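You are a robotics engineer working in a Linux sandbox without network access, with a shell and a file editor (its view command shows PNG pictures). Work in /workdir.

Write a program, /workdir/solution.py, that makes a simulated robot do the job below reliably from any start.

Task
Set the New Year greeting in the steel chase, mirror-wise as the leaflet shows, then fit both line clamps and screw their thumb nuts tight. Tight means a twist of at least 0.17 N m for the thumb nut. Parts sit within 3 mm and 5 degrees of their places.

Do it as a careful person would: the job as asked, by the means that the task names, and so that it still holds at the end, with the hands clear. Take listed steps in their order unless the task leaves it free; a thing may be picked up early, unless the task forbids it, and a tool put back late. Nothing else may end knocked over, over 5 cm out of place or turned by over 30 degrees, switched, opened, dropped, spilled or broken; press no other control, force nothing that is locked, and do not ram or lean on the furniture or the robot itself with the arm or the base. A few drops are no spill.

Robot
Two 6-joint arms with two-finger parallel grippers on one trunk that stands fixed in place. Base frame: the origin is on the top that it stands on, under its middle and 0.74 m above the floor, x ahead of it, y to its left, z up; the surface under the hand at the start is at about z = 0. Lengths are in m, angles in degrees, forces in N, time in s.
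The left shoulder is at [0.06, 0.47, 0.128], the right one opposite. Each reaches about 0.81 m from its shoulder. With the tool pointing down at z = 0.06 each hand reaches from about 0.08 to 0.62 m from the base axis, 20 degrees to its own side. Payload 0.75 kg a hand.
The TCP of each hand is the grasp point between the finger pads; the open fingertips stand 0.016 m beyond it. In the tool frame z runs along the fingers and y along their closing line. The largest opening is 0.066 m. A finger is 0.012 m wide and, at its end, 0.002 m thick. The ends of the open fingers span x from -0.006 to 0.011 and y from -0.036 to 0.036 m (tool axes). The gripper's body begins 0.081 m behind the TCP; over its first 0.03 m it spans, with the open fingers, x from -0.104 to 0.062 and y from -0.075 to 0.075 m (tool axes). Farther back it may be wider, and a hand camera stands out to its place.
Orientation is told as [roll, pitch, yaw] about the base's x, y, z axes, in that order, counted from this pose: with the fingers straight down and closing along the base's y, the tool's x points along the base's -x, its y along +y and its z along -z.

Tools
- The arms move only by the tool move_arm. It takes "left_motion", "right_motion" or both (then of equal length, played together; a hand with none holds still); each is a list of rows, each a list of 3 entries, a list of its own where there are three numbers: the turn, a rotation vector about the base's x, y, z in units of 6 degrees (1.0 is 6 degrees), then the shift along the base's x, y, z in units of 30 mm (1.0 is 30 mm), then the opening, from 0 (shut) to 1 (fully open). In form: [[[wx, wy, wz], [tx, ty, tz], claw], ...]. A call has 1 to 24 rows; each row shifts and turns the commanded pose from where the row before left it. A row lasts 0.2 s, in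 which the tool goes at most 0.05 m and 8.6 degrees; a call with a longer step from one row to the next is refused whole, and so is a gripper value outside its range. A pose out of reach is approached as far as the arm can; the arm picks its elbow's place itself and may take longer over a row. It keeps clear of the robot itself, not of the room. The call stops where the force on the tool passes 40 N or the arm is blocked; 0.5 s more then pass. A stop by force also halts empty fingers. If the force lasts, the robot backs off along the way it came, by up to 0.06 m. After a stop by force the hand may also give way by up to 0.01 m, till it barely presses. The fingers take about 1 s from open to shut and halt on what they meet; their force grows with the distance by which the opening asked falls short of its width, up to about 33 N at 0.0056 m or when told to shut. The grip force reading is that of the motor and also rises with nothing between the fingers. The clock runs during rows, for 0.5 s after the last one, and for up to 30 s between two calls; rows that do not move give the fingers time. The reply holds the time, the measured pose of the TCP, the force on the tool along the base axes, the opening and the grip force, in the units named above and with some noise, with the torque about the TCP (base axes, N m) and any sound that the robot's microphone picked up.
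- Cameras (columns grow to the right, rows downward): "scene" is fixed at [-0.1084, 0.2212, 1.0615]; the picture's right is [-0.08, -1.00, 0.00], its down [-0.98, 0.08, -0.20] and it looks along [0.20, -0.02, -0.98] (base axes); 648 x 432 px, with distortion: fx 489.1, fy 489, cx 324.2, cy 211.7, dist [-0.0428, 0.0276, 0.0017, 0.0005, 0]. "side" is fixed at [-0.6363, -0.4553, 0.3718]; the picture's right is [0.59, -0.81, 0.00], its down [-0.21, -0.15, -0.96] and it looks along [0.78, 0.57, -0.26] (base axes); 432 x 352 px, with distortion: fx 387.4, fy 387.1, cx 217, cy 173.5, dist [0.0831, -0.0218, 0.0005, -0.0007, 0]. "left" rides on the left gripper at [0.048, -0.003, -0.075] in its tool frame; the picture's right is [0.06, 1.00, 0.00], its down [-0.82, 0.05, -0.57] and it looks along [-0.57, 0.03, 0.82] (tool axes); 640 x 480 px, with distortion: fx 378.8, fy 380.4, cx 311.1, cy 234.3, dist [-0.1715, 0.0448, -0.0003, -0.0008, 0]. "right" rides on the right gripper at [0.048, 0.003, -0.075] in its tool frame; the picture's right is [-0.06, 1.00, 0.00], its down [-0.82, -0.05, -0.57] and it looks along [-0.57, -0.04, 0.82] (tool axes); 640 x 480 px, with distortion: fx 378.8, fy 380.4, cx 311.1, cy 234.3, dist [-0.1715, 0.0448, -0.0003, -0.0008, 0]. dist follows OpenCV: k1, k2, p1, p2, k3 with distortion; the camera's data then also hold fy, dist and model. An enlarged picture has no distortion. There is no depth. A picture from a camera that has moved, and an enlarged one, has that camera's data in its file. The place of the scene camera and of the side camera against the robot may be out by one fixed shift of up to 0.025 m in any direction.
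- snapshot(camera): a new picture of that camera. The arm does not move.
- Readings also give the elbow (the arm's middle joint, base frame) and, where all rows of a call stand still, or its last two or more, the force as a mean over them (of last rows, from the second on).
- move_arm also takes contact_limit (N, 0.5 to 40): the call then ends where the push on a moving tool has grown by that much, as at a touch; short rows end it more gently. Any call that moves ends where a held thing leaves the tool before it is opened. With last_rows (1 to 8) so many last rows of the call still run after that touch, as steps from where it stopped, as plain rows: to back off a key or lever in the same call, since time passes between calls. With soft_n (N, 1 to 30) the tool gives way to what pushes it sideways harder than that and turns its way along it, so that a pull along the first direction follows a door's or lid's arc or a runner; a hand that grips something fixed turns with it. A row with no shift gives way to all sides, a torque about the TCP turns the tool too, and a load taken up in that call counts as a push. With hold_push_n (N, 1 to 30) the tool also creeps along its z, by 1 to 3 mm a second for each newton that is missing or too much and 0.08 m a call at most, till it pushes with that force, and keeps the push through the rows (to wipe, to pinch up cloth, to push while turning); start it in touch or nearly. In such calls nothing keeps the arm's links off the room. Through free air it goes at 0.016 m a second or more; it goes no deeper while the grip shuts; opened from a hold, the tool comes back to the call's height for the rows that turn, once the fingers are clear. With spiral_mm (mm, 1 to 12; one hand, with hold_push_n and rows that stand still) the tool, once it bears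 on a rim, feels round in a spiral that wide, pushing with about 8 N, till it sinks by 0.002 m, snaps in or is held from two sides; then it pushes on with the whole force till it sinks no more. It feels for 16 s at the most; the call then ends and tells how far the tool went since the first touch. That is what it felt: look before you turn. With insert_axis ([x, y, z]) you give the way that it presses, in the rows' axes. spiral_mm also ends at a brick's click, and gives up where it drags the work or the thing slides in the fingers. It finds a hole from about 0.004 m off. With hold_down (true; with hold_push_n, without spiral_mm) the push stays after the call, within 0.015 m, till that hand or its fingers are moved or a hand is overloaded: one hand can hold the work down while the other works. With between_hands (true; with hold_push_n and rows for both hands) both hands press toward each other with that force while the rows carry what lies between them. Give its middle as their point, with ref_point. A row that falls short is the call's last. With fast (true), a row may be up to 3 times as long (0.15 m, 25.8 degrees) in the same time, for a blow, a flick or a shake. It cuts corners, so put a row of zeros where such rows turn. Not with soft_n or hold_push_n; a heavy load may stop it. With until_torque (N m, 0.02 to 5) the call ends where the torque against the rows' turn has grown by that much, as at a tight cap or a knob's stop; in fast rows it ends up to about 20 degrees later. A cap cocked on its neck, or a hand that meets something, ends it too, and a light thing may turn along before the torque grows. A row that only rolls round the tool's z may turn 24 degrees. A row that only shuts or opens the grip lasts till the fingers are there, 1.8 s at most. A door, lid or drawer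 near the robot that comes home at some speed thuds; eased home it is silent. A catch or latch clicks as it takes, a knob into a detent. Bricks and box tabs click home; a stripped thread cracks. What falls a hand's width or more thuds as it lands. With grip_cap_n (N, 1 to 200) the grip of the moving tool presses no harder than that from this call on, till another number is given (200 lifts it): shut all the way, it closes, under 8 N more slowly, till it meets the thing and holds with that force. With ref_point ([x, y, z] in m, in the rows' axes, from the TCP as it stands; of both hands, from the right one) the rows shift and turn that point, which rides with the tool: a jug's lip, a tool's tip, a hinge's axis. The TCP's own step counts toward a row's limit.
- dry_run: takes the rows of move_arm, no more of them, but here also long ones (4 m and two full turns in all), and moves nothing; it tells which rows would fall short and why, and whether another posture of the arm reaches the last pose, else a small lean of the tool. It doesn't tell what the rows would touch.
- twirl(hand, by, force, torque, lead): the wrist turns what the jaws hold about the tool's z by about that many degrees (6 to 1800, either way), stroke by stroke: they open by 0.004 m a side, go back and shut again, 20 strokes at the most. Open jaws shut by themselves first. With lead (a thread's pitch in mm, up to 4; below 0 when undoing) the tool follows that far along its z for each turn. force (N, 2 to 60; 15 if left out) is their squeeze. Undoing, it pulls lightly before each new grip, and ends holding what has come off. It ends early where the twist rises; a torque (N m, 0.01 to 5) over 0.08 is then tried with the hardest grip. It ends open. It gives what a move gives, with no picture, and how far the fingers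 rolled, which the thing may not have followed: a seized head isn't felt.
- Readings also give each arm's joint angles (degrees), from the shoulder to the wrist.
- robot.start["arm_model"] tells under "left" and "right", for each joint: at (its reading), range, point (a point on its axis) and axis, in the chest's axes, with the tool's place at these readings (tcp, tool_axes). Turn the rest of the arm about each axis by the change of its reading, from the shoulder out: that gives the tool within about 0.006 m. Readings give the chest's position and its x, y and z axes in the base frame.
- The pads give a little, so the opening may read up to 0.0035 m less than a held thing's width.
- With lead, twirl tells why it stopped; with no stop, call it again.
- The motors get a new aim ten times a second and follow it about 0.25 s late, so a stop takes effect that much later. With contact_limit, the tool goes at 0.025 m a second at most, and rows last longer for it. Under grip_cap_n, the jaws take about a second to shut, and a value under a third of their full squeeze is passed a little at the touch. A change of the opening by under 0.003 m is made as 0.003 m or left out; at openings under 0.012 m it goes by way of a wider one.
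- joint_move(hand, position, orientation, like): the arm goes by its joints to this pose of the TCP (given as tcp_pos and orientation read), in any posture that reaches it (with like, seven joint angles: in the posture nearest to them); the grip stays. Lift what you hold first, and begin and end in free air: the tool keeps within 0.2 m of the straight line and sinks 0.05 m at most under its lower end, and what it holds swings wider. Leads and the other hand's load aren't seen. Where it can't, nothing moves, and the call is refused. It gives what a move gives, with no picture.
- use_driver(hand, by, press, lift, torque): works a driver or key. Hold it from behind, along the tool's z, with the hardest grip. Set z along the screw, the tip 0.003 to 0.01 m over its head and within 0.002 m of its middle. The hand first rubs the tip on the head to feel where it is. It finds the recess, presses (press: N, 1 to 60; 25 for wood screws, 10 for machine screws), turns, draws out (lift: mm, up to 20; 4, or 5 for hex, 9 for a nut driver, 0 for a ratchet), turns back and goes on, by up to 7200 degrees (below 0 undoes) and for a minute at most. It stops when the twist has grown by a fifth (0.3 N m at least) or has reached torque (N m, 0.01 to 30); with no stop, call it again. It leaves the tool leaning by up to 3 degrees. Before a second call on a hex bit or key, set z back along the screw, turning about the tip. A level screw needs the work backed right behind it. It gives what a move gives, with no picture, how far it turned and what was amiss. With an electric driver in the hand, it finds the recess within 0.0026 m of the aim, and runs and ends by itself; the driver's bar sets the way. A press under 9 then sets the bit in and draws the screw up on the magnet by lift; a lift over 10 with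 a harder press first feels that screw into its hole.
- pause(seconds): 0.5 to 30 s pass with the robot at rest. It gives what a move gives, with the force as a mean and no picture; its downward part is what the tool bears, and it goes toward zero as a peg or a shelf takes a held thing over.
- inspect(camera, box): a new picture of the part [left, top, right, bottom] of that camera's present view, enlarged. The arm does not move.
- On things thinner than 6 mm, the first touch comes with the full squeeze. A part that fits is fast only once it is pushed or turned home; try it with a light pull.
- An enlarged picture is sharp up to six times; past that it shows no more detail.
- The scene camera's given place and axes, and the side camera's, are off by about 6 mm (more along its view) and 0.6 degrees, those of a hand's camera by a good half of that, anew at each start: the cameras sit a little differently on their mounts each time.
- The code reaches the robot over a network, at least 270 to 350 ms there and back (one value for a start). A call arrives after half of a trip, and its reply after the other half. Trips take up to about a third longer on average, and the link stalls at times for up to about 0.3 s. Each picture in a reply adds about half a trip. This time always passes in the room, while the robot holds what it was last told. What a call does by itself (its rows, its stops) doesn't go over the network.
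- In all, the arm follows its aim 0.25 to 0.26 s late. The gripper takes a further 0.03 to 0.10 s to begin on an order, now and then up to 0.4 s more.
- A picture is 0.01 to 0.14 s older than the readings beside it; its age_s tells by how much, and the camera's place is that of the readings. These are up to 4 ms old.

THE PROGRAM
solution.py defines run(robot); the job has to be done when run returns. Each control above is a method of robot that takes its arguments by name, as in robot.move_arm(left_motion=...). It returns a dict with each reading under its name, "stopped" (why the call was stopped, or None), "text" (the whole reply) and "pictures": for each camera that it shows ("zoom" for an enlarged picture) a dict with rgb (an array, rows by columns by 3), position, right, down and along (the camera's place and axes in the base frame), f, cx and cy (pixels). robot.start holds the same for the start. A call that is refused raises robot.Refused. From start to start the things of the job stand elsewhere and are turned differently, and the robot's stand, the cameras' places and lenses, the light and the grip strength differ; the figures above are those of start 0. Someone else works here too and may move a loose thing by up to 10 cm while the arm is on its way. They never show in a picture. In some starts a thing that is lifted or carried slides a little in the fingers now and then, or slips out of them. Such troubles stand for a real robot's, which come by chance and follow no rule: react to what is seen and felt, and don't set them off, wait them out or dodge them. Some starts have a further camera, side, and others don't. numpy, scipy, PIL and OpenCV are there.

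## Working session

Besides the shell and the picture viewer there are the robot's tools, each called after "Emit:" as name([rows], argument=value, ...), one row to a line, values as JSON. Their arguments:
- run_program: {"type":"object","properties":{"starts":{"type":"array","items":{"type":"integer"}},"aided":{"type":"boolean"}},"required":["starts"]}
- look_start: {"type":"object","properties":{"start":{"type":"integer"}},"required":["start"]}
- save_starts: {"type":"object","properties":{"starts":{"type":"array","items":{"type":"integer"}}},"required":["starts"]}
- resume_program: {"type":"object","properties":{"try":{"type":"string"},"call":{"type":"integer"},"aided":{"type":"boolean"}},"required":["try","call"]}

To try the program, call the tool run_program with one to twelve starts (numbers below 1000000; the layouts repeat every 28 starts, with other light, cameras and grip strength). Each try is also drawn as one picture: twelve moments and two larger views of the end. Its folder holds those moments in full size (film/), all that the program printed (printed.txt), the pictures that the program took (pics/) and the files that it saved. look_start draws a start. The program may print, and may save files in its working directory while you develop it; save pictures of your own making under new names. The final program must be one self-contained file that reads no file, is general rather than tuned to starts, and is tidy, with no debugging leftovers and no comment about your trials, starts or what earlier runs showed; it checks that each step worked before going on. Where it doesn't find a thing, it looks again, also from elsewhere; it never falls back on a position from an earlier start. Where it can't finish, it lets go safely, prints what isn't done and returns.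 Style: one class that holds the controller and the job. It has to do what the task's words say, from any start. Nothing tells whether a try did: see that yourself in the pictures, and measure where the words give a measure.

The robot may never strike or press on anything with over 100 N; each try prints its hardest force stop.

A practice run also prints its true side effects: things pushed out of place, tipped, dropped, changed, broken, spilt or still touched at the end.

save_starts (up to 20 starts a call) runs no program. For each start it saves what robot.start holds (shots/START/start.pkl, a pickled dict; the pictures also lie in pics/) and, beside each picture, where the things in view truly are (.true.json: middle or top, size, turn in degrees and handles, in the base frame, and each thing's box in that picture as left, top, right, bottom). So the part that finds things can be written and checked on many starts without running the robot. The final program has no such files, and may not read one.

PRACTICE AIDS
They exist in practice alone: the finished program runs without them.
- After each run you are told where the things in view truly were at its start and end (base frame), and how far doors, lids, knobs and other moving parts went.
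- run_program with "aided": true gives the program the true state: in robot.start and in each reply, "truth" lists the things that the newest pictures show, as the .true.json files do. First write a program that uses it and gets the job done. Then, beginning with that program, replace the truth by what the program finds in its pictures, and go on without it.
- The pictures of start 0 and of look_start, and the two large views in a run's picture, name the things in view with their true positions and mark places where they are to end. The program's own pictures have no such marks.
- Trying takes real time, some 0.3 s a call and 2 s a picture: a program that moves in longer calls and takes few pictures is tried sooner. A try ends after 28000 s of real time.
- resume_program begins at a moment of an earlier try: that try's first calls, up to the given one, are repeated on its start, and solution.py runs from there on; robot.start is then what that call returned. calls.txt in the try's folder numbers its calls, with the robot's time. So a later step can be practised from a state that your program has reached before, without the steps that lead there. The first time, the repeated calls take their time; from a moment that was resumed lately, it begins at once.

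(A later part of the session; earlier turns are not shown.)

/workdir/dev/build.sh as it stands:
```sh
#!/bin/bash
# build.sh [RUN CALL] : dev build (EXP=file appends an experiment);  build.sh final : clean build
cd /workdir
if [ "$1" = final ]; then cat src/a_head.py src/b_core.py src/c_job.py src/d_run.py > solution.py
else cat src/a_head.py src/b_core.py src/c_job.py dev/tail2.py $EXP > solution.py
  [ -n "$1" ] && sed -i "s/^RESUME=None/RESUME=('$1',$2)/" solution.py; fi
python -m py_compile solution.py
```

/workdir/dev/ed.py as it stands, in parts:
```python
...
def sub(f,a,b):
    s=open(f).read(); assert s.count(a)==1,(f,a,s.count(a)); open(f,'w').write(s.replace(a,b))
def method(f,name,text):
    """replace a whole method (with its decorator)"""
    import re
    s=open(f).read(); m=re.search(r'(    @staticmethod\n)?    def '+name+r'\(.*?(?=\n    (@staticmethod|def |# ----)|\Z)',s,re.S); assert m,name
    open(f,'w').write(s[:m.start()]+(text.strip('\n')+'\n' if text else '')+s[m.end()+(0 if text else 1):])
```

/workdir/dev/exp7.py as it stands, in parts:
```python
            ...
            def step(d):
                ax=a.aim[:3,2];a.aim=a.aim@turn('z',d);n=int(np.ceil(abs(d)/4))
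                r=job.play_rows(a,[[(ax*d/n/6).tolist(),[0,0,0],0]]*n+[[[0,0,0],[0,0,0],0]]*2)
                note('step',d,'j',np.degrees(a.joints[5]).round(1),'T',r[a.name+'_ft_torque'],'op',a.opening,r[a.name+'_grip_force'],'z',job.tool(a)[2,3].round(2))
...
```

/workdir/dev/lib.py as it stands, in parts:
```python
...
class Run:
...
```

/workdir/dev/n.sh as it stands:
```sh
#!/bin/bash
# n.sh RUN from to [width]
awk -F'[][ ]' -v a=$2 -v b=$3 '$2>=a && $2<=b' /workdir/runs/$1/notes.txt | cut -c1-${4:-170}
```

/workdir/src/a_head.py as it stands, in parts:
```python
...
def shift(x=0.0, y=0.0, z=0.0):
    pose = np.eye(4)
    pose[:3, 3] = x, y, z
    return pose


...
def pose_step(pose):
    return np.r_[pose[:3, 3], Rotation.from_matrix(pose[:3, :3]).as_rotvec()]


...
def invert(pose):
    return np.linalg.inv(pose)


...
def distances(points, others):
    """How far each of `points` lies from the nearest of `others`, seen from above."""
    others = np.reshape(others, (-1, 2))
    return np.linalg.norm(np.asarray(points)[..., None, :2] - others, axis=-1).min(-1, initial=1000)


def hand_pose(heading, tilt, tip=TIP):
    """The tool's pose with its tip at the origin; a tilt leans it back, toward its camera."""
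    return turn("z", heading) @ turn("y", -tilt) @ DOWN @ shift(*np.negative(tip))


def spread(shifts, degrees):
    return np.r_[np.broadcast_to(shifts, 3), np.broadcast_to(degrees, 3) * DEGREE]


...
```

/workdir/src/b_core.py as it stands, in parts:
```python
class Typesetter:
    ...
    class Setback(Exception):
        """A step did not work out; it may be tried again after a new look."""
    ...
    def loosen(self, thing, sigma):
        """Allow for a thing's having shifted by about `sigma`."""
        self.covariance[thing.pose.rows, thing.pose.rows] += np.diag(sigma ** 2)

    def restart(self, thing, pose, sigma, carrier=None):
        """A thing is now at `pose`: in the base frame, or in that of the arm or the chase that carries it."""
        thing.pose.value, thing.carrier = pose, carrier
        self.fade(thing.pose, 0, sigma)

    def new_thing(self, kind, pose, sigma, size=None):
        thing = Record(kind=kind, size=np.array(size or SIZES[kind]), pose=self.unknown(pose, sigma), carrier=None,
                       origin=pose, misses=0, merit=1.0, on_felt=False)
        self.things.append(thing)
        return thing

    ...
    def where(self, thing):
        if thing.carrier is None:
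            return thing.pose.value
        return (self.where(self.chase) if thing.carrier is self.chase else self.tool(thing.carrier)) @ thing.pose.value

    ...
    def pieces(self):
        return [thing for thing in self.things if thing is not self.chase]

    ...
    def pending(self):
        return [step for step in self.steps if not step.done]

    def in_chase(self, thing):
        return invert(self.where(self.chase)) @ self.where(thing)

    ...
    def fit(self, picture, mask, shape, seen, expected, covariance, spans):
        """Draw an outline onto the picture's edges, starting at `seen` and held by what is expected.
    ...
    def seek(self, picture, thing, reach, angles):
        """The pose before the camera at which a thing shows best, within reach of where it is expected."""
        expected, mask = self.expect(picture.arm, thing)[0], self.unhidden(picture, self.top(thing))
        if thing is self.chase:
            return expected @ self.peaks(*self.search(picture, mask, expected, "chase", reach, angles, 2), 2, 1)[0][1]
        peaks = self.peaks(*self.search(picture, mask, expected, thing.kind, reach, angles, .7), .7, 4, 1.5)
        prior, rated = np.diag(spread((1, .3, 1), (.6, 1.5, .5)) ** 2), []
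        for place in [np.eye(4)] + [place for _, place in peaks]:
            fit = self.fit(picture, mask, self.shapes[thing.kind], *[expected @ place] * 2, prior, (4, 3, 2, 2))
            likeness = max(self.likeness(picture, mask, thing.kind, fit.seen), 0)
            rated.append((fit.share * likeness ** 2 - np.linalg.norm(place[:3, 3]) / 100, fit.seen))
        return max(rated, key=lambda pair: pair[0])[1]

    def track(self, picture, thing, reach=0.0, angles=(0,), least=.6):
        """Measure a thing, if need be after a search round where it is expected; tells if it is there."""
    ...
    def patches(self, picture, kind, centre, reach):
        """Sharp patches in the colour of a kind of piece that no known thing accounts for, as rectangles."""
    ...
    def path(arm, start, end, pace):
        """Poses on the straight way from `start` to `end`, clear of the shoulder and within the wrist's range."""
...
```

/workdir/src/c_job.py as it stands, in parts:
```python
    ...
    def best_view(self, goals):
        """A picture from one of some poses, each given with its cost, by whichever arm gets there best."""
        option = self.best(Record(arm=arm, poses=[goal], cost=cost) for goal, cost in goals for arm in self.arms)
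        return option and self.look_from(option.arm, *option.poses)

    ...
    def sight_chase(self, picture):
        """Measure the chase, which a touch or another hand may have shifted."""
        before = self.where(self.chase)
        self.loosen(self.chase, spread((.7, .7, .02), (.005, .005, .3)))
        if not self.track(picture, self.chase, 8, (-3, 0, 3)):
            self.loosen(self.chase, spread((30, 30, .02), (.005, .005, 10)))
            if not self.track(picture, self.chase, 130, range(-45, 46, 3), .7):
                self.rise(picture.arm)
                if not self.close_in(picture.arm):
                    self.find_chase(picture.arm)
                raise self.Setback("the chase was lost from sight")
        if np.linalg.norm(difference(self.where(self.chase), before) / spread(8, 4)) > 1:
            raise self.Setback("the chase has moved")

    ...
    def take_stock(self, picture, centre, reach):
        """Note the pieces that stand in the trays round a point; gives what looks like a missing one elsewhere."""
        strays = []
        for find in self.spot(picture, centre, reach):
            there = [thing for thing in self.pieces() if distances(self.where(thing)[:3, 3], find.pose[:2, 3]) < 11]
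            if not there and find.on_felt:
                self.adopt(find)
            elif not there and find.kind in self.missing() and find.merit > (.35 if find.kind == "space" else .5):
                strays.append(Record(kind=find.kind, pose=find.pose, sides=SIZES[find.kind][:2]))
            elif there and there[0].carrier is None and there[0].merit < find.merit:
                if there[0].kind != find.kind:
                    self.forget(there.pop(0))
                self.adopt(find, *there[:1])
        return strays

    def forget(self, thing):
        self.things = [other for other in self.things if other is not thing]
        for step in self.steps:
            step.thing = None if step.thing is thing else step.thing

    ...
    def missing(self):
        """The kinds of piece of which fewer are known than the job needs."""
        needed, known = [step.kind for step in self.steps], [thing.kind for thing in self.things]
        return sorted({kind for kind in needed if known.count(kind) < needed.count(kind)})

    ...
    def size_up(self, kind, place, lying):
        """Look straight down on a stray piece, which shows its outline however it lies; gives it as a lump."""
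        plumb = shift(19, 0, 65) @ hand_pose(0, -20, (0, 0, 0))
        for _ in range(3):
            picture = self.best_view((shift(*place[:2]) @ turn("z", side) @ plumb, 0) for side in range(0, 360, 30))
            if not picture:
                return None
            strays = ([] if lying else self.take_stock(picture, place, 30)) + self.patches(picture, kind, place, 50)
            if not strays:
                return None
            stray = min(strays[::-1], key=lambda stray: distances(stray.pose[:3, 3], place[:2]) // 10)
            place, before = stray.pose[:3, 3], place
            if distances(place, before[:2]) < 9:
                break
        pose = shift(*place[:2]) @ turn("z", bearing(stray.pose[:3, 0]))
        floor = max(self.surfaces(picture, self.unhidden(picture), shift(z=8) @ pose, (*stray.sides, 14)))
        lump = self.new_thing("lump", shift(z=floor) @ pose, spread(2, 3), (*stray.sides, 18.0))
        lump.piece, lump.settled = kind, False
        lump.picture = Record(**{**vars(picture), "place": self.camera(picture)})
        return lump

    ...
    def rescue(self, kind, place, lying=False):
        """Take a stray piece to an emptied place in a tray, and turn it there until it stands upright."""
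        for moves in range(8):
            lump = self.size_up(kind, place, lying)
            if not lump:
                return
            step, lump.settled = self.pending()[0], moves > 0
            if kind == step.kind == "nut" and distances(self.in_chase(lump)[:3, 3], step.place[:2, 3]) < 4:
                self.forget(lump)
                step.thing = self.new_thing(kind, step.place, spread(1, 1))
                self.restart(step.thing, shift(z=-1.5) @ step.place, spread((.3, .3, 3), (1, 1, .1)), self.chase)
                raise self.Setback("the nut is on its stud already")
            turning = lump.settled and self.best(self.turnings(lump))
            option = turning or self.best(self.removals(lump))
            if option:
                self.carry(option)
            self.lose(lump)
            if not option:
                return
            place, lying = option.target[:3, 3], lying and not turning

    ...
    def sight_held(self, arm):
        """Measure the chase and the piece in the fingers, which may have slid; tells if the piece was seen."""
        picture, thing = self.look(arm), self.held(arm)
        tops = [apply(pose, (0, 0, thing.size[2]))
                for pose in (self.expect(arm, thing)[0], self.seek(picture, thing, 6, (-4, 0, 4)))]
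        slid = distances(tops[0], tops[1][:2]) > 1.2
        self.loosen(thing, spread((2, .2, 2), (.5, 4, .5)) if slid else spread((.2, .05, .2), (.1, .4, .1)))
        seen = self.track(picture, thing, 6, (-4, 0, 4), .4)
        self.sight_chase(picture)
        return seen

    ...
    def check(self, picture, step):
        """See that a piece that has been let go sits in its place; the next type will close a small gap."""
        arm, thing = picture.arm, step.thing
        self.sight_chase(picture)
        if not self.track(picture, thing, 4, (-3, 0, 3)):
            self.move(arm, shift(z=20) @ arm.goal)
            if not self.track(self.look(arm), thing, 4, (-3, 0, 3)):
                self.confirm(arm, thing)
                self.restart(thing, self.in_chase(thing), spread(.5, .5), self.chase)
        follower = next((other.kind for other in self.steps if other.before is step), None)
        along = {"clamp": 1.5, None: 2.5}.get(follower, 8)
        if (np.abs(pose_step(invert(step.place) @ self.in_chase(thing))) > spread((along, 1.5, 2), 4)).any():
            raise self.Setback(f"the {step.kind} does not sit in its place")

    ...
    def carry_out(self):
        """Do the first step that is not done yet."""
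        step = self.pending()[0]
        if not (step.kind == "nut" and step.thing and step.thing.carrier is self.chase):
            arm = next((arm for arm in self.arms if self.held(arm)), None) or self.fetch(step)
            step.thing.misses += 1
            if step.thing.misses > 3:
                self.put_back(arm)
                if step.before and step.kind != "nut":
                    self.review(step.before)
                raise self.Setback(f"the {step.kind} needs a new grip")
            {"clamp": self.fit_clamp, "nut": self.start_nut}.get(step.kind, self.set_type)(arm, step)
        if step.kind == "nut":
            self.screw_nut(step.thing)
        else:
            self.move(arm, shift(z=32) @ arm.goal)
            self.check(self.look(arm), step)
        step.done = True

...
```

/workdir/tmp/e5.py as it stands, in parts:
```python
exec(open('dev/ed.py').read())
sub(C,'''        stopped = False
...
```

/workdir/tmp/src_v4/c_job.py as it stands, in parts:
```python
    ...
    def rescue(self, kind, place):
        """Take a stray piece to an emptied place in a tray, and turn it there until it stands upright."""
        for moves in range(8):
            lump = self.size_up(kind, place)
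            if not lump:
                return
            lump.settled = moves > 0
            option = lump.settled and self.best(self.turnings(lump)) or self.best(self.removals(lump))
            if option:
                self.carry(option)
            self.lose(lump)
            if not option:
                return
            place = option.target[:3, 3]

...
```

```bash
cd /workdir; grep "held OK" runs/029_*/notes.txt runs/03[34]_*/notes.txt | sed 's/[][]/ /g' | awk '{x=$(NF-5);z=$(NF-3); if (x>1.8||x<-1.8||z>2.2||z<-2.2) print}' | cut -c6-150; grep -c "slipped out" runs/029_*/notes.txt runs/03[34]_*/notes.txt | awk -F: '{s+=$2} END{print s, "slipped out"}'
```

```text
029_start10/notes.txt: 85 122s     track space held OK sh 1.00 vis 0.46 like 1.00 surp 1.3  -1.5  0.1 -2.5  0.  -1.   0.  
029_start11/notes.txt: 103 152s     track space held OK sh 1.00 vis 0.48 like 1.00 surp 1.1  -1.3 -0.  -2.8  0.1 -0.7  0.1 
029_start11/notes.txt: 105 154s     track space held OK sh 0.98 vis 0.48 like 1.00 surp 1.0  -1.2 -0.  -2.4  0.  -0.5  0.1 
029_start20/notes.txt: 413 525s     track clamp held OK sh 0.81 vis 0.65 like 1.00 surp 2.2   2.1 -0.1  2.7  0.1 -1.3 -0.1 
029_start21/notes.txt: 84 122s     track space held OK sh 1.00 vis 0.48 like 1.00 surp 1.7  -0.6 -0.  -3.5 -0.1 -0.2 -0.2 
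029_start21/notes.txt: 86 124s     track space held OK sh 1.00 vis 0.48 like 1.00 surp 1.1  -1.2 -0.  -2.5 -0.  -0.6 -0.1 
029_start25/notes.txt: 85 124s     track space held OK sh 0.96 vis 0.46 like 1.00 surp 1.2  -1.6  0.1 -3.   0.1 -0.9  0.1 
029_start25/notes.txt: 87 125s     track space held OK sh 0.95 vis 0.46 like 1.00 surp 1.0  -1.4  0.1 -2.5  0.  -0.6  0.  
029_start26/notes.txt: 93 135s     track space held OK sh 1.00 vis 0.44 like 1.00 surp 1.3  -1.2 -0.1 -3.   0.1 -0.7  0.2 
029_start26/notes.txt: 95 136s     track space held OK sh 1.00 vis 0.44 like 1.00 surp 1.1  -1.  -0.  -2.5  0.  -0.5  0.1 
029_start3/notes.txt: 237 324s     track space held OK sh 1.00 vis 0.44 like 1.00 surp 2.1   2.5 -0.1  3.7  0.2  1.6  0.1 
029_start3/notes.txt: 383 516s     track star held OK sh 0.89 vis 0.85 like 0.90 surp 0.9   0.1  0.1 -3.  -0.1 -0.3 -0.  
029_start38/notes.txt: 88 131s     track space held OK sh 1.00 vis 0.48 like 1.00 surp 1.4  -1.8  0.1 -3.1  0.1 -1.1  0.1 
029_start38/notes.txt: 90 133s     track space held OK sh 1.00 vis 0.48 like 1.00 surp 1.0  -1.1  0.  -2.5  0.1 -0.5  0.1 
029_start38/notes.txt: 114 167s     track H held OK sh 0.63 vis 0.71 like 0.94 surp 0.8  -2.5 -0.   0.1 -0.   2.1  0.1 
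029_start38/notes.txt: 190 265s     track P held OK sh 0.71 vis 0.77 like 0.86 surp 0.7  -0.1  0.   2.4 -0.1  0.1 -0.  
029_start38/notes.txt: 192 267s     track P held OK sh 0.61 vis 0.95 like 0.89 surp 3.3   7.  -0.3 -3.7  0.5 10.9  0.  
033_start17/notes.txt: 88 132s     track space held OK sh 1.00 vis 0.44 like 1.00 surp 0.9   0.8  0.  -2.3 -0.  -0.5 -0.  
033_start19/notes.txt: 248 328s     track space held OK sh 0.96 vis 0.44 like 1.00 surp 1.3   2.1 -0.1  2.2  0.   0.8  0.  
033_start22/notes.txt: 92 135s     track space held OK sh 1.00 vis 0.46 like 1.00 surp 1.3  -1.6  0.1 -3.2  0.1 -0.9  0.1 
033_start22/notes.txt: 94 137s     track space held OK sh 1.00 vis 0.46 like 1.00 surp 1.1  -1.3  0.1 -2.6  0.1 -0.6  0.  
033_start27/notes.txt: 92 137s     track space held OK sh 0.96 vis 0.46 like 1.00 surp 1.2  -1.3  0.1 -2.4 -0.1 -0.9 -0.1 
034_start1002/notes.txt: 92 133s     track space held OK sh 1.00 vis 0.46 like 1.00 surp 1.3  -1.2  0.1 -3.   0.  -0.8  0.  
034_start1002/notes.txt: 94 135s     track space held OK sh 1.00 vis 0.46 like 1.00 surp 1.0  -1.   0.1 -2.3 -0.  -0.5 -0.  
034_start1003/notes.txt: 92 137s     track space held OK sh 1.00 vis 0.44 like 1.00 surp 1.0  -1.1  0.  -2.4 -0.  -0.7 -0.  
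034_start1004/notes.txt: 221 305s     track space held OK sh 0.82 vis 0.50 like 1.00 surp 1.1   0.7  0.  -2.3  0.1  0.4 -0.1 
034_start1004/notes.txt: 591 793s     track nut held OK sh 1.00 vis 0.85 like 1.00 surp 2.0  -0.8 -0.  -4.5  0.2  0.5  0.  
034_start1006/notes.txt: 89 126s     track space held OK sh 1.00 vis 0.48 like 1.00 surp 1.2  -1.5 -0.  -2.8  0.1 -0.9  0.1 
034_start1007/notes.txt: 534 731s     track nut held OK sh 0.98 vis 0.85 like 1.00 surp 1.5  -0.5  0.  -3.3  0.1  2.1 -0.  
034_start1008/notes.txt: 165 258s     track space held OK sh 1.00 vis 0.46 like 1.00 surp 1.3  -1.6  0.  -2.9 -0.  -1.  -0.  
034_start1008/notes.txt: 167 260s     track space held OK sh 1.00 vis 0.46 like 1.00 surp 1.2  -1.4  0.  -2.9 -0.  -0.7 -0.  
034_start1008/notes.txt: 392 574s     track 2 held OK sh 0.83 vis 0.68 like 0.93 surp 1.3   0.   0.  -3.6 -0.   0.3 -0.1 
034_start1009/notes.txt: 84 126s     track space held OK sh 0.96 vis 0.46 like 1.00 surp 1.1  -1.1  0.1 -2.7  0.1 -0.6  0.1 
034_start1009/notes.txt: 435 630s     track clamp held OK sh 0.67 vis 0.66 like 1.00 surp 3.2   0.6 -0.1  6.8 -0.   6.3 -0.2 
034_start1010/notes.txt: 235 335s     track space held OK sh 0.96 vis 0.50 like 1.00 surp 1.7   1.1  0.  -3.6 -0.   0.6  0.1 
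034_start1010/notes.txt: 237 338s     track space held OK sh 1.00 vis 0.50 like 1.00 surp 1.0   1.2  0.  -2.3  0.   0.6  0.  
034_start1010/notes.txt: 258 366s     track star held OK sh 1.00 vis 0.80 like 0.95 surp 1.2  -0.1 -0.  -2.9 -0.   1.   0.  
034_start1011/notes.txt: 233 332s     track space held OK sh 0.72 vis 0.59 like 1.00 surp 5.4  -5.5 -1.9 -3.1  2.   1.7 -0.7 
034_start1011/notes.txt: 243 360s     track space held OK sh 0.41 vis 0.50 like 1.00 surp 3.7  -2.5 -0.9  1.2  1.8 -2.4 -0.2 
15 slipped out
```

```bash
cd /workdir; cp -r src tmp/src_v6; cat > tmp/e.py <<'E'
exec(open('dev/ed.py').read())
sub(B,'''thing.kind, reach, angles, .7), .7, 4, 1.5)''','''thing.kind, reach, angles, .7), .7, 6, 1.5)''')
sub(B,'''            rated.append((fit.share * likeness ** 2 - np.linalg.norm(place[:3, 3]) / 100, fit.seen))
''','''            into_pads = abs((fit.seen - expected)[0, 3]) * (thing.carrier is picture.arm)
            rated.append((fit.share * likeness ** 2 - np.linalg.norm(place[:3, 3]) / 100 - into_pads / 16, fit.seen))
''')
sub(C,'self.seek(picture, thing, 6, (-4, 0, 4)))]','self.seek(picture, thing, 10, (-4, 0, 4)))]')
sub(C,'spread((2, .2, 2), (.5, 4, .5)) if slid','spread((1.5, .2, 3), (.5, 4, .5)) if slid')
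sub(C,'seen = self.track(picture, thing, 6, (-4, 0, 4), .4)','seen = self.track(picture, thing, 10, (-4, 0, 4), .4)')
sub(C,'if not self.track(picture, self.chase, 8, (-3, 0, 3)):','if not self.track(picture, self.chase, 8, (-3, 0, 3), .5):')
sub(C,'''        if (np.abs(pose_step(invert(step.place) @ self.in_chase(thing))) > spread((along, 1.5, 2), 4)).any():
''','''        snug = shift(.4 * step.line.way) @ step.place
        if (np.abs(pose_step(invert(snug) @ self.in_chase(thing))) > spread((along, 1.5, 2), 4)).any():
''')
sub(C,'''            step, lump.settled = self.pending()[0], moves > 0
            if kind == step.kind == "nut" and distances(self.in_chase(lump)[:3, 3], step.place[:2, 3]) < 4:
                self.forget(lump)
                step.thing = self.new_thing(kind, step.place, spread(1, 1))
                self.restart(step.thing, shift(z=-1.5) @ step.place, spread((.3, .3, 3), (1, 1, .1)), self.chase)
                raise self.Setback("the nut is on its stud already")
''','''            lump.settled = moves > 0
''')
sub(C,'''            strays = ([] if lying else self.take_stock(picture, place, 30)) + self.patches(picture, kind, place, 50)
''','''            strays = [] if lying else self.take_stock(picture, place, 30)
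            if not (strays and kind == "nut"):
                strays += self.patches(picture, kind, place, 50)
''')
sub(C,'''            there = [thing for thing in self.pieces() if distances(self.where(thing)[:3, 3], find.pose[:2, 3]) < 11]
''','''            there = [thing for thing in self.pieces() if distances(self.where(thing)[:3, 3], find.pose[:2, 3]) < 11
                     and (find.kind, thing.kind, find.on_felt) != ("nut", "clamp", False)]
''')
method(C,'review','''    def look_into_chase(self, place):
        above = self.where(self.chase) @ place @ shift(z=45)
        return self.best_view((above @ hand_pose(heading, 0), heading % 180 / 90) for heading in range(0, 360, 90))

    def review(self, step):
        """Look again at a type that has been set; if it has been upset since, it is to be set anew."""
        picture = self.look_into_chase(self.in_chase(step.thing))
        if picture:
            step.done = False
            self.loosen(step.thing, spread((2, .3, .3), .5))
            self.check(picture, step)
            step.done = True

    def check_stud(self, step):
        """Look whether a nut that is missing has stayed on its stud; it then only has to be screwed down."""
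        picture = self.look_into_chase(step.place)
        if picture:
            self.sight_chase(picture)
            step.thing = self.new_thing("nut", step.place, spread(1, 1))
            self.restart(step.thing, shift(z=-1) @ step.place, spread((.4, .4, 2.5), (3, 3, .1)), self.chase)
            if not self.track(picture, step.thing, 4, least=.7):
                self.forget(step.thing)
''')
sub(C,'''        step = self.pending()[0]
        if not (step.kind == "nut" and step.thing''','''        step = self.pending()[0]
        if step.kind == "nut" and not step.thing and "nut" in self.missing():
            self.check_stud(step)
        if not (step.kind == "nut" and step.thing''')
E
python tmp/e.py; grep -n "def review" -B6 -A24 src/c_job.py | head -60; dev/build.sh 034_start1006 502
```

```text
563-            raise self.Setback(f"the {step.kind} does not sit in its place")
564-
565-    def look_into_chase(self, place):
566-        above = self.where(self.chase) @ place @ shift(z=45)
567-        return self.best_view((above @ hand_pose(heading, 0), heading % 180 / 90) for heading in range(0, 360, 90))
568-
569:    def review(self, step):
570-        """Look again at a type that has been set; if it has been upset since, it is to be set anew."""
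571-        picture = self.look_into_chase(self.in_chase(step.thing))
572-        if picture:
573-            step.done = False
574-            self.loosen(step.thing, spread((2, .3, .3), .5))
575-            self.check(picture, step)
576-            step.done = True
577-
578-    def check_stud(self, step):
579-        """Look whether a nut that is missing has stayed on its stud; it then only has to be screwed down."""
580-        picture = self.look_into_chase(step.place)
581-        if picture:
582-            self.sight_chase(picture)
583-            step.thing = self.new_thing("nut", step.place, spread(1, 1))
584-            self.restart(step.thing, shift(z=-1) @ step.place, spread((.4, .4, 2.5), (3, 3, .1)), self.chase)
585-            if not self.track(picture, step.thing, 4, least=.7):
586-                self.forget(step.thing)
587-
588-    # ------------------------------------------------------------------ screwing
589-
590-    def over_nut(self, arm, nut, heading, inset=.5):
591-        """The pose for gripping a nut on its stud, `inset` farther onto the pads than the tool's axis."""
592-        foot = self.where(nut)[:3, 3]
593-        tips = max(foot[2] + 2, NUT_SEAT + 3)
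```

Emit:
resume_program(try="034_start1006", call=502, aided=true)

```text
start 1006: the program ran to its end; ended at 1130 s after 353 calls; force stops 0; side effects: none; picture: runs/035_start1006/film.png
truly, at the start (base frame, m): steel type chase middle [0.367, 0.065, 0.015], turned 95.0 degrees; blank spacer middle [0.312, 0.313, 0.017], turned 75.0 degrees; letter h type middle [0.389, -0.266, 0.019], turned 112.0 degrees; letter a type middle [0.463, -0.181, 0.019], turned 112.0 degrees; letter p type middle [0.36, 0.3, 0.019], turned 75.0 degrees; letter p type middle [0.528, -0.21, 0.019], turned 112.0 degrees; letter y type middle [0.397, -0.151, 0.019], turned 112.0 degrees; blank spacer middle [0.49, -0.114, 0.017], turned 112.0 degrees; line clamp middle [0.361, -0.196, 0.013], turned 112.0 degrees; star type middle [0.374, 0.35, 0.019], turned 75.0 degrees; figure two type middle [0.325, 0.363, 0.019], turned 75.0 degrees; figure nought type middle [0.435, 0.388, 0.019], turned 75.0 degrees; figure two type middle [0.509, -0.162, 0.019], turned 112.0 degrees; figure seven type middle [0.409, 0.287, 0.019], turned 75.0 degrees; star type middle [0.482, -0.229, 0.019], turned 112.0 degrees; line clamp middle [0.271, 0.352, 0.013], turned 75.0 degrees
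truly, at the end (base frame, m): steel type chase middle [0.367, 0.065, 0.015], turned 95.0 degrees; blank spacer middle [0.343, 0.109, 0.018], turned 95.0 degrees; letter h type middle [0.344, 0.096, 0.02], turned 95.0 degrees; letter a type middle [0.345, 0.079, 0.02], turned 95.0 degrees; letter p type middle [0.346, 0.063, 0.02], turned 95.0 degrees; letter p type middle [0.348, 0.048, 0.02], turned 95.0 degrees; letter y type middle [0.349, 0.033, 0.02], turned 95.0 degrees; blank spacer middle [0.35, 0.02, 0.018], turned 95.0 degrees; line clamp middle [0.353, -0.009, 0.014], turned -86.0 degrees; star type middle [0.392, 0.028, 0.02], turned 95.0 degrees; figure two type middle [0.389, 0.059, 0.02], turned 95.0 degrees; figure nought type middle [0.388, 0.073, 0.02], turned 95.0 degrees; figure two type middle [0.386, 0.087, 0.02], turned 95.0 degrees; figure seven type middle [0.39, 0.046, 0.02], turned 95.0 degrees; star type middle [0.385, 0.105, 0.02], turned 95.0 degrees; line clamp middle [0.382, 0.14, 0.014], turned 95.0 degrees
The greeting is set, both clamps are fitted and both nuts are tight.
worst [1.3 1.  0. ]
cpu 10 setbacks ['547:the fingers do not get into place']
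```

```bash
cd /workdir; dev/n.sh 035_start1006 500 900 175 | grep -v "track chase  OK" | head -90
```

```text
[502 0s] STEP 15 nut
[506 693s]    track nut  OK sh 0.93 vis 1.00 like 1.00 surp 0.6 [-0.3 -0.   0.9  0.  -0.4 -0. ]
[539 693s]   ARC right (np.int64(-160), np.int64(160))
[543 709s]    track nut  OK sh 0.96 vis 1.00 like 1.00 surp 1.0 [ 0.4 -0.6 -0.8 -0.4  0.4 -0. ]
[547 714s] SETBACK the fingers do not get into place
[547 714s]   arrive [ 0.7 -0.5 -1.9] calls 4
[548 716s] STEP 15 nut
[581 716s]   ARC right (np.int64(-160), np.int64(160))
[585 730s]    track nut  OK sh 0.94 vis 1.00 like 1.00 surp 0.8 [ 0.4 -0.3 -0.8  0.1 -0.2  0. ]
[586 732s]   arrive [-0.9  1.  -0.2] calls 1
[587 733s]   NUT [-86.   21.1  26.7] chase [363.   65.8  95.4]
[588 740s]   roll False j 161.0 T 0.08 op 23.5
[593 749s]    track nut  OK sh 0.93 vis 1.00 like 1.00 surp 0.5 [ 0.1 -0.3 -0.4 -0.1 -0.1 -0. ]
[594 751s]   arrive [1.2 1.  0.6] calls 1
[595 752s]   NUT [-86.   21.1  25.9] chase [362.7  65.9  95.5]
[596 758s]   roll False j 161.0 T -0.0 op 23.8
[601 766s]    track nut  OK sh 0.89 vis 1.00 like 1.00 surp 0.2 [ 0.1 -0.1 -0.2 -0.  -0.   0. ]
[602 768s]   arrive [-0.3 -0.5  0.7] calls 1
[603 769s]   NUT [-86.   21.1  25. ] chase [362.7  65.9  95.5]
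[604 775s]   roll False j 160.0 T 0.02 op 23.5
[609 783s]    track nut  OK sh 0.92 vis 1.00 like 1.00 surp 0.4 [ 0.1 -0.2 -0.3  0.1 -0.  -0. ]
[610 785s]   arrive [ 1.  -0.5 -1.4] calls 1
[611 786s]   NUT [-86.   21.1  24.2] chase [362.8  65.8  95.5]
[612 792s]   roll False j 161.0 T 0.0 op 23.8
[617 801s]    track nut  OK sh 0.84 vis 1.00 like 1.00 surp 0.5 [ 0.2 -0.3 -0.6  0.1 -0.1 -0. ]
[618 802s]   arrive [ 0.  -0.  -0.2] calls 1
[619 804s]   NUT [-86.1  21.1  23.3] chase [362.7  65.7  95.5]
[620 809s]   roll False j 161.0 T -0.01 op 23.5
[625 818s]    track nut  OK sh 0.91 vis 1.00 like 1.00 surp 0.2 [ 0.  -0.1 -0.1  0.  -0.1  0. ]
[626 820s]   arrive [-0.5 -0.7  0.7] calls 1
[627 821s]   NUT [-86.1  21.1  22.4] chase [362.8  65.6  95.5]
[628 826s]   roll False j 160.0 T 0.06 op 23.8
[633 835s]    track nut  OK sh 0.93 vis 1.00 like 1.00 surp 0.3 [ 0.1 -0.2 -0.4  0.  -0.  -0. ]
[634 837s]   arrive [0.8 0.2 0.5] calls 1
[635 839s]   NUT [-86.1  21.1  21.5] chase [362.7  65.6  95.5]
[636 845s] STOP stopped in row 20 (right hand): the torque grew by the amount asked; the commanded pose is
[636 845s]   roll True j 108.0 T -0.22 op 23.8
[641 852s]    track nut  OK sh 0.94 vis 1.00 like 1.00 surp 0.7 [-0.4 -0.  -1.1  0.   0.  -0. ]
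[642 854s]   arrive [-0.1 -0.6 -1.1] calls 1
[643 855s]   NUT [-86.1  21.2  21.2] chase [363.   65.7  95.4]
[655 874s]   WRING 0.27 0.14/23.5 0.18/23.5 0.21/23.5 0.27/23.5 0.18/23.8 0.18/23.8 0.19/24.1 0.12/24.1 0.21/24.1 0.10/23.8 0.15/23.5 0.18/23.5
[656 876s] STEP 16 nut
[660 882s]  plan left nut cost 0.2 head -0 tilt 0 [284.1 424.9]
[663 886s]    spot [284.1 424.9] 16 nut:0.95@285,425,7/-0
[663 886s]    track nut  OK sh 0.97 vis 1.00 like 1.00 surp 0.3 [-0.2 -0.   0.4  0.  -0.  -0.1]
[665 888s]    track nut  OK sh 0.94 vis 1.00 like 1.00 surp 0.4 [-0.2  0.1  0.2  0.  -0.  -0.2]
[666 890s]   arrive [-0.5 -0.7  0.8] calls 1
[667 890s]    track nut  OK sh 0.97 vis 1.00 like 1.00 surp 1.5 [0.  0.  0.6 0.  0.  0.3]
[668 891s]   picked [-0.   0.  -1.8] op 23.5 N 20.6
[672 897s]    track nut held OK sh 0.90 vis 0.85 like 1.00 surp 1.1 [-0.4  0.1 -2.8 -0.1  2.4 -0. ]
[674 899s]    track nut held OK sh 0.97 vis 0.87 like 1.00 surp 0.3 [ 0.4  0.  -0.5 -0.  -0.2  0. ]
[675 900s]   above [  86.4  -20.5   33.5   -0.3   -0.1 -140.5] err [0.5 0.6 0.5] F [0.5 1.1 2.1] op 23.5
[676 902s]   sunk/1 [  85.5  -21.4   26.4   -0.1    0.1 -140.5] err [-0.5 -0.4  2.9] F [ 0.2 -0.1 10.9] op 23.5
[677 902s]    track nut held OK sh 0.98 vis 0.87 like 1.00 surp 0.4 [ 0.2  0.  -0.4  0.  -0.   0. ]
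[710 902s]   ARC left (np.int64(-160), np.int64(160))
[711 917s]   roll False j -160.0 T 0.01 op 23.5
[745 918s]   ARC left (np.int64(-160), np.int64(160))
[749 937s]    track nut  OK sh 0.84 vis 1.00 like 1.00 surp 1.0 [-0.6  0.3 -1.  -0.3 -0.3  0. ]
[750 938s]   arrive [-0.3 -0.5 -0.9] calls 1
[751 940s]   NUT [ 86.1 -21.   26. ] chase [363.3  64.6  95.5]
[752 945s]   roll False j -160.0 T 0.03 op 23.8
[757 954s]    track nut  OK sh 0.90 vis 1.00 like 1.00 surp 1.0 [-0.6  0.3 -1.1  0.1  0.   0. ]
[758 956s]   arrive [ 0.9 -0.4 -0.3] calls 1
[759 957s]   NUT [ 86.2 -21.   25. ] chase [363.4  64.3  95.5]
[760 963s]   roll False j -160.0 T 0.02 op 23.8
[765 972s]    track nut  OK sh 0.88 vis 1.00 like 1.00 surp 0.7 [-0.5  0.2 -0.8  0.  -0.1  0. ]
[766 974s]   arrive [ 0.3 -0.2  0.5] calls 1
[767 975s]   NUT [ 86.3 -21.   24.1] chase [363.3  64.3  95.4]
[768 980s]   roll False j -159.0 T 0.06 op 23.5
[773 989s]    track nut  OK sh 0.88 vis 1.00 like 1.00 surp 0.5 [-0.3  0.1 -0.6  0.   0.   0. ]
[774 991s]   arrive [-1.1  0.1 -0. ] calls 1
[775 992s]   NUT [ 86.3 -21.   23.2] chase [363.4  64.   95.4]
[776 998s]   roll False j -159.0 T 0.06 op 24.1
[781 1007s]    track nut  OK sh 0.82 vis 1.00 like 1.00 surp 0.5 [-0.3  0.1 -0.4  0.1  0.   0. ]
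[782 1009s]   arrive [-0.1  0.4  0.3] calls 1
[783 1010s]   NUT [ 86.4 -20.9  22.3] chase [363.3  64.1  95.4]
[784 1016s]   roll False j -160.0 T 0.07 op 23.8
[789 1025s]    track nut  OK sh 0.91 vis 1.00 like 1.00 surp 0.3 [-0.2  0.1 -0.3  0.1  0.  -0. ]
[790 1027s]   arrive [-0.3 -0.1  0.9] calls 1
[791 1028s]   NUT [ 86.4 -20.9  21.4] chase [363.5  63.9  95.4]
[792 1034s]   roll False j -160.0 T 0.02 op 23.5
[797 1042s]    track nut  OK sh 0.88 vis 1.00 like 1.00 surp 0.6 [-0.4  0.1 -0.7  0.  -0.   0. ]
[798 1044s]   arrive [-0.1 -0.  -0.1] calls 1
[799 1046s]   NUT [ 86.4 -20.9  20.5] chase [363.6  63.9  95.4]
[800 1048s] STOP stopped in row 9 (left hand): the torque grew by the amount asked; the commanded pose is n
[800 1048s]   roll True j 57.0 T -0.04 op 23.5
[805 1054s]    track nut  OK sh 0.93 vis 1.00 like 1.00 surp 1.7 [ 0.7  0.1  0.2 -0.1 -0.  -0. ]
[806 1055s]   arrive [-0.   0.7 -0.2] calls 1
[807 1057s]   NUT [ 86.2 -21.   21.4] chase [363.3  64.3  95.4]
[818 1075s]   WRING 0.21 0.18/24.1 0.11/23.8 0.12/23.5 0.10/23.5 0.20/23.5 0.20/23.8 0.21/24.1 0.10/24.1 0.11/24.1 0.09/23.8 0.09/23.5
```

```bash
cd /workdir; dev/n.sh 035_start1006 818 900 175 | grep -v "track chase  OK" | head -30; cat dev/wr.py; grep -h WRING runs/034_*/notes.txt | cut -c1-200
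```

```text
[818 1075s]   WRING 0.21 0.18/24.1 0.11/23.8 0.12/23.5 0.10/23.5 0.20/23.5 0.20/23.8 0.21/24.1 0.10/24.1 0.11/24.1 0.09/23.8 0.09/23.5
[823 1081s]    track nut  OK sh 0.92 vis 1.00 like 1.00 surp 1.0 [-0.4  0.1 -1.4 -0.  -0.1 -0. ]
[824 1083s]   arrive [-0.4 -0.7  0.1] calls 1
[825 1085s]   NUT [ 86.2 -21.   20.9] chase [363.4  64.1  95.4]
[826 1086s] STOP stopped in row 4 (left hand): the torque grew by the amount asked; the commanded pose is n
[826 1086s]   roll True j 142.0 T -0.07 op 23.5
[831 1092s]    track nut  OK sh 0.93 vis 1.00 like 1.00 surp 1.1 [ 0.4  0.1 -0.1 -0.1  0.1 -0. ]
[832 1094s]   arrive [ 0.3 -1.   0.2] calls 1
[833 1095s]   NUT [ 86.1 -21.1  21.3] chase [363.   64.5  95.4]
[849 1121s]   WRING 0.29 0.13/24.1 0.09/24.1 0.12/23.8 0.04/23.5 0.13/23.5 0.27/23.5 0.23/23.8 0.18/24.1 0.18/24.1 0.08/23.8 0.09/23.8 0.11/23.5 0.20/23.5 0.29/23.5 0.18/23.8 
[855 1129s] TRUTH space:1.1/0/0 H:1.1/0/0 A:1.2/0/0 P:1.2/0/0 P:0.9/0/0 Y:1.1/0/0 space:1.2/0/0 star:0.9/0/0 7:0.7/0/0 2:0.6/0/0 0:0.8/0/0 2:0.6/0/0 star:0.7/0/0 clamp:1.3/1/0
import sys,re;sys.path.insert(0,'/workdir/dev')
from lib import *
for spec in sys.argv[1:]:
    run,a,b=spec.split(':');L=Run(run).log;print(run)
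    for n in range(int(a),int(b)+1):
        name,kw,r=L[n]
        if name not in('move_arm','twirl'): continue
        h='left' if 'left_motion' in kw or kw.get('hand')=='left' else 'right'
        R=Rotation.from_euler('xyz',r[h+'_orientation'],True).as_matrix()@DOWN[:3,:3]
        print(n,len(kw.get(h+'_motion',[])),'j6',r[h+'_joint angles'][6],'T',-(R.T@r[h+'_ft_torque']).round(2),'F',(R.T@r[h+'_ft_force']).round(),'p',np.array(r[h+'_tcp_pos'])*1e3,'op',round(r[h+'_opening']*1e3,1),r[h+'_grip_force'],str(r['stopped'] or '')[:40])
[598 790s]   WRING 0.33 0.19/23.5 0.23/23.5 0.29/23.5 0.33/23.5
[762 989s]   WRING 0.35 0.11/23.8 0.08/23.5 0.13/23.5 0.18/23.5 0.25/23.5 0.14/23.8 0.18/23.8 0.16/23.8 0.06/23.5 -0.01/23.5 0.19/23.5 0.35/23.5
[591 770s]   WRING 0.32 0.13/23.8 0.15/23.6 0.06/23.4 0.26/23.3 0.26/23.2 0.32/23.2
[763 982s]   WRING 0.35 0.18/23.8 0.08/23.4 0.16/23.3 0.27/23.3 0.29/23.3 0.35/23.4
[589 786s]   WRING 0.34 0.08/23.6 0.16/23.2 0.34/23.2
[747 986s]   WRING 0.34 0.19/23.6 0.20/23.6 0.11/23.6 0.26/23.2 0.24/23.2 0.34/23.2
[574 770s]   WRING 0.4 0.19/23.7 0.12/23.7 0.08/23.3 0.24/23.3 0.40/23.1
[734 976s]   WRING 0.33 0.21/23.7 0.28/23.7 0.18/23.7 0.09/23.5 0.16/23.3 0.25/23.3 0.32/23.3 0.33/23.3
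[584 784s]   WRING 0.35 0.27/23.8 0.22/23.8 0.16/23.5 0.09/23.3 0.18/23.1 0.35/23.1
[740 983s]   WRING 0.47 0.11/23.5 0.12/23.3 0.31/23.3 0.47/23.3
[677 913s]   WRING 0.33 0.05/23.6 0.04/23.6 0.15/23.2 0.16/23.2 0.29/23.4 0.28/23.6 0.29/23.6 0.33/23.8
[830 1102s]   WRING 0.32 0.32/23.6
[691 974s]   WRING 0.36 0.23/23.9 0.20/23.9 0.15/23.9 0.07/23.9 0.04/23.6 0.11/23.2 0.26/23.6 0.36/23.6
[855 1193s]   WRING 0.29 0.22/23.9 0.12/23.9 0.12/23.6 0.18/23.2 0.20/23.2 0.29/23.6 0.20/23.9 0.20/23.9 0.14/23.9 0.11/23.9 0.09/23.6
[681 985s]   WRING 0.28 0.05/23.9 0.06/23.9 0.12/23.9 0.19/23.9 0.21/24.0 0.16/24.0 0.13/23.9 0.17/23.6 0.18/23.5 0.26/23.5 0.28/23.6 0.27/23.8 0.28/24.0 0.21/24.0
[845 1194s]   WRING 0.28 0.26/23.5 0.28/23.8 0.28/23.9 0.23/24.0 0.15/24.0 0.12/23.8 0.04/23.6 0.18/23.5 0.28/23.6 0.22/23.8 0.22/24.0
[592 823s]   WRING 0.35 0.16/23.5 0.23/23.3 0.35/23.3
[763 1050s]   WRING 0.32 0.12/23.8 0.17/23.5 0.09/23.5 0.22/23.3 0.32/23.5
[726 1068s]   WRING 0.34 0.17/23.4 0.28/23.4 0.34/23.4
[889 1282s]   WRING 0.31 0.17/23.9 0.15/23.9 0.08/23.7 0.03/23.4 0.19/23.4 0.30/23.4 0.31/23.7 0.22/23.9 0.14/23.9 0.16/23.7 0.06/23.4
[600 798s]   WRING 0.32 0.22/23.5 0.32/23.7 0.21/23.8 0.16/23.9 0.17/23.9 0.14/23.9 0.09/23.7 0.16/23.5 0.24/23.5 0.25/23.7 0.23/23.9
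[765 1011s]   WRING 0.25 0.10/23.5 0.25/23.5 0.18/23.8 0.19/23.9 0.09/23.9 0.08/23.9 0.03/23.8 0.06/23.5 0.18/23.5 0.21/23.7 0.05/23.8 0.12/23.8
```

```bash
cd /workdir; cat > tmp/q.py <<'E'
import sys;sys.path.insert(0,'/workdir/dev')
from lib import *
R=Run('035_start1006')
for c,T in R.L['truths'].items():
    print(c,len(T or []),[(t['name'],t['centre'],t['yaw'],{k:v for k,v in t.items() if k not in('name','centre','yaw','size','box','boxes')}) for t in T or [] if 'nut' in t['name']])
E
python tmp/q.py | cut -c1-250; head -30 dev/exp1[0-4].py | cut -c1-170 | head -120
```

```text
506 16 []
543 16 []
585 16 []
593 16 []
601 16 []
609 16 []
617 16 []
625 16 []
633 16 []
641 16 []
663 16 []
665 16 []
667 16 []
672 16 []
674 16 []
677 16 []
749 16 []
757 16 []
765 16 []
773 16 []
781 16 []
789 16 []
797 16 []
805 16 []
823 16 []
831 16 []
855 16 []
==> dev/exp10.py <==
# hover accuracy with the friction feed-forward
def run(robot):
    global SPY,LEARN
    SPY=Spy(robot);job=Dev(SPY);rng=np.random.default_rng(1);E={}
    arm=job.arms[1];job.park(job.arms[0]);job.park(arm);arm.claw=20
    spots=[shift(rng.uniform(150,300),rng.uniform(-280,60),110)@turn('z',rng.uniform(-30,120))@turn('y',rng.choice([0,0,-12]))@DOWN for _ in range(9)]
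    for LEARN in (0,.5,.8):
      arm.lag=np.zeros(6)
      for G in spots:
        job.move(arm,shift(z=55)@G,pace=36);row=[]
        def err():
            e=(job.tool(arm)-arm.goal)[:3,3];a=bearing(G[:3,3]-arm.shoulder);row.append(turn('z',-a)[:3,:3]@e)
        for h in (30,18,12):
            job.descend(arm,G,[h]);err()
        job.move(arm,shift(z=7)@G,pace=3);err()
        job.move(arm,G,pace=3);err()
        job.move(arm,shift(*(5*np.array([np.cos(a:=rng.uniform(0,7)),np.sin(a)])))@G,pace=2.5);err()
        job.move(arm,shift(z=15)@arm.goal);err()
        job.descend(arm,G,[0]);err()
        job.move(arm,shift(z=55)@G);err()
        E.setdefault(LEARN,[]).append(row)
    for k,v in E.items():
        v=np.array(v);note(k,'mean',' '.join(map(str,v.mean(0))));note(k,'rms ',' '.join(map(str,np.sqrt((v**2).mean(0)))));note(k,'max ',' '.join(map(str,np.abs(v).max(0
    open('notes.txt','w').write('\n'.join(NOTES)+'\n')

==> dev/exp11.py <==
# spiral harness
def trial(self,arm,step):
    thing=step.thing;rng=np.random.default_rng(2);clamp=step.kind=='clamp'
    place=step.place if clamp else shift(-step.line.way*5)@step.place
    top=STUD_TOP if clamp else CHASE_TOP
    for k in range(8):
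        a=rng.uniform(0,7);d=rng.uniform(1.3,2.5)
        off=shift(d*np.cos(a),d*np.sin(a)) if clamp else shift(0,d*np.sign(np.sin(a)))
        P=off@place;note('TRIAL',off[:2,3])
        self.approach(arm,P,top-SLOT_FLOOR+4)
        self.move(arm,self.holding(arm,shift(z=top-SLOT_FLOOR-5)@P),pace=3);self.state('down',arm)
        if self.in_chase(thing)[2,3]>top-2.5:
            self.move(arm,self.holding(arm,shift(z=top-SLOT_FLOOR-1)@P),pace=3)
            t=SPY.t;a0=arm.aim
            reply=self.robot.move_arm(**{arm.name+'_motion':[self.row(arm,np.zeros(6))]*2},hold_push_n=[8,4][k%2],spiral_mm=3,insert_axis=[0,0,-1])
            self.take_readings(reply);self.state(f'spiral {SPY.t-t:.0f}s',arm)
            arm.goal=self.tool(arm);arm.aim=self.command_for(arm,arm.goal)
        self.move(arm,shift(z=35)@arm.goal);self.state('up',arm)
        self.jump(arm,shift(z=10)@arm.goal)
    raise RuntimeError('end')
Dev.fit_clamp=Dev.set_type=trial

==> dev/exp12.py <==
# clamp harness: repeated fits with errors, never letting go
_fit=Typesetter.fit_clamp
def trial(self,arm,step):
    rng=np.random.default_rng(3);place=step.place;out=[]
    rel=self.release;self.release=lambda *a:self.state('final',arm)
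    mv=self.move
    def move(*a,**k):
        r=mv(*a,**k)
        if k.get('pace')==2: self.state('round',arm)
        return r
    self.move=move
    for k in range(10):
        e=np.r_[rng.normal(0,.4,2),0,rng.normal(0,1.0,2)*DEGREE,rng.normal(0,.7)*DEGREE]*(k>1)
        step.place=place@shift(CLAMP_HOLE)@step_pose(e)@shift(-CLAMP_HOLE);note('TRIAL',e/spread(1,1))
        n=len(NOTES)
        try: _fit(self,arm,step)
        except self.Setback: pass
        out.append((sum('round' in l for l in NOTES[n:]),round(self.in_chase(step.thing)[2,3],1)))
        self.move(arm,shift(z=35)@arm.goal,pace=5);self.jump(arm,shift(z=15)@arm.goal)
    print([(a,float(b)) for a,b in out])
    raise RuntimeError('end')
Dev.fit_clamp=trial

==> dev/exp13.py <==
# drop harness: lets pieces fall on their way, then takes pictures of them
def drops(self):
    self.persist(self.prepare)
    rng=np.random.default_rng(int(abs(self.where(self.chase)[0,3])*100));note("POST",self.robot.dry_run(left_motion=[self.row(self.arms[0],difference(shift(0,30,80)@turn(
    order=[0,6,13,14]+list(rng.permutation([1,2,3,5,7,8,9,10,11,12])[:5])
    for i in rng.permutation(order):
        step=self.steps[i]
        try:
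            things=[t for t in self.loose() if t.kind==step.kind and t.on_felt]
            O=list(self.grips(step,things,(0,180)))
            for o in O: o.target=self.where(self.chase)@self.destination(o.arm,step,o.grasp)
            o=self.best(O)
            if not o: continue
            arm=o.arm;self.pick(arm,o.thing,o.grasp);self.rise(arm)
            goal=self.holding(arm,step.place);goal=shift(z=CARRY-goal[2,3])@goal
            P=self.path(arm,arm.aim,self.command_for(arm,goal),28)
            rows=[self.row(arm,difference(b,a)) for a,b in zip(P,P[1:])][:24]
            k=int(rng.uniform(.25,1)*len(rows))
            for r in rows[k:]: r[2]=.5
            self.forget(o.thing);arm.claw=33
            r=self.robot.move_arm(**{arm.name+'_motion':rows});self.take_readings(r)
            arm.goal=self.tool(arm);arm.aim=P[len(rows)];self.grip(arm,40);self.jump(arm,arm.goal)
            note('DROP',step.kind,k,len(rows))
        except (self.Setback,self.robot.Refused): self.recover()
    for arm in self.arms: self.park(arm)
    self.robot.snapshot(camera='scene');T=list(SPY.truth)
    S=truth_list(self.robot.start['truth'])
    for k,p,t in truth_list(T):
        if k=='chase' or min(np.linalg.norm((p-q)[:3,3]) for kk,q,_ in S if kk==k)<3 if any(kk==k for kk,_,_ in S) else False: continue
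        note('FELL',k,p[:3,3],t,'in chase',apply(invert(self.where(self.chase)),p[:3,3]),'out',round(self.outside(p[:3,3])))

==> dev/exp14.py <==
# adds a plumb view to the drop harness
def plumb(self,arm,p,h=62):
    for swing in (0,60,-60,120,-120):
        g=shift(*p[:2],h)@turn('z',bearing(p[:2]-arm.shoulder[:2])+swing)@turn('y',20)@DOWN
        g[:2,3]+=p[:2]-(g@arm.seat.value)[:2,3]
        if self.reaches(arm,g):
            arm.claw=FULL_OPENING;self.travel(arm,g);self.descend(arm,g,[0]);self.move(arm,g,rest=1);return self.look(arm)
_view=Typesetter.view
def view(self,arm,p,h=105.0,tw=0.0):
    if h==75 and tw==80:
        return plumb(self,arm,p+np.random.default_rng(SPY.n).normal(0,2,2))
    return _view(self,arm,p,h,tw)
Dev.view=view
```

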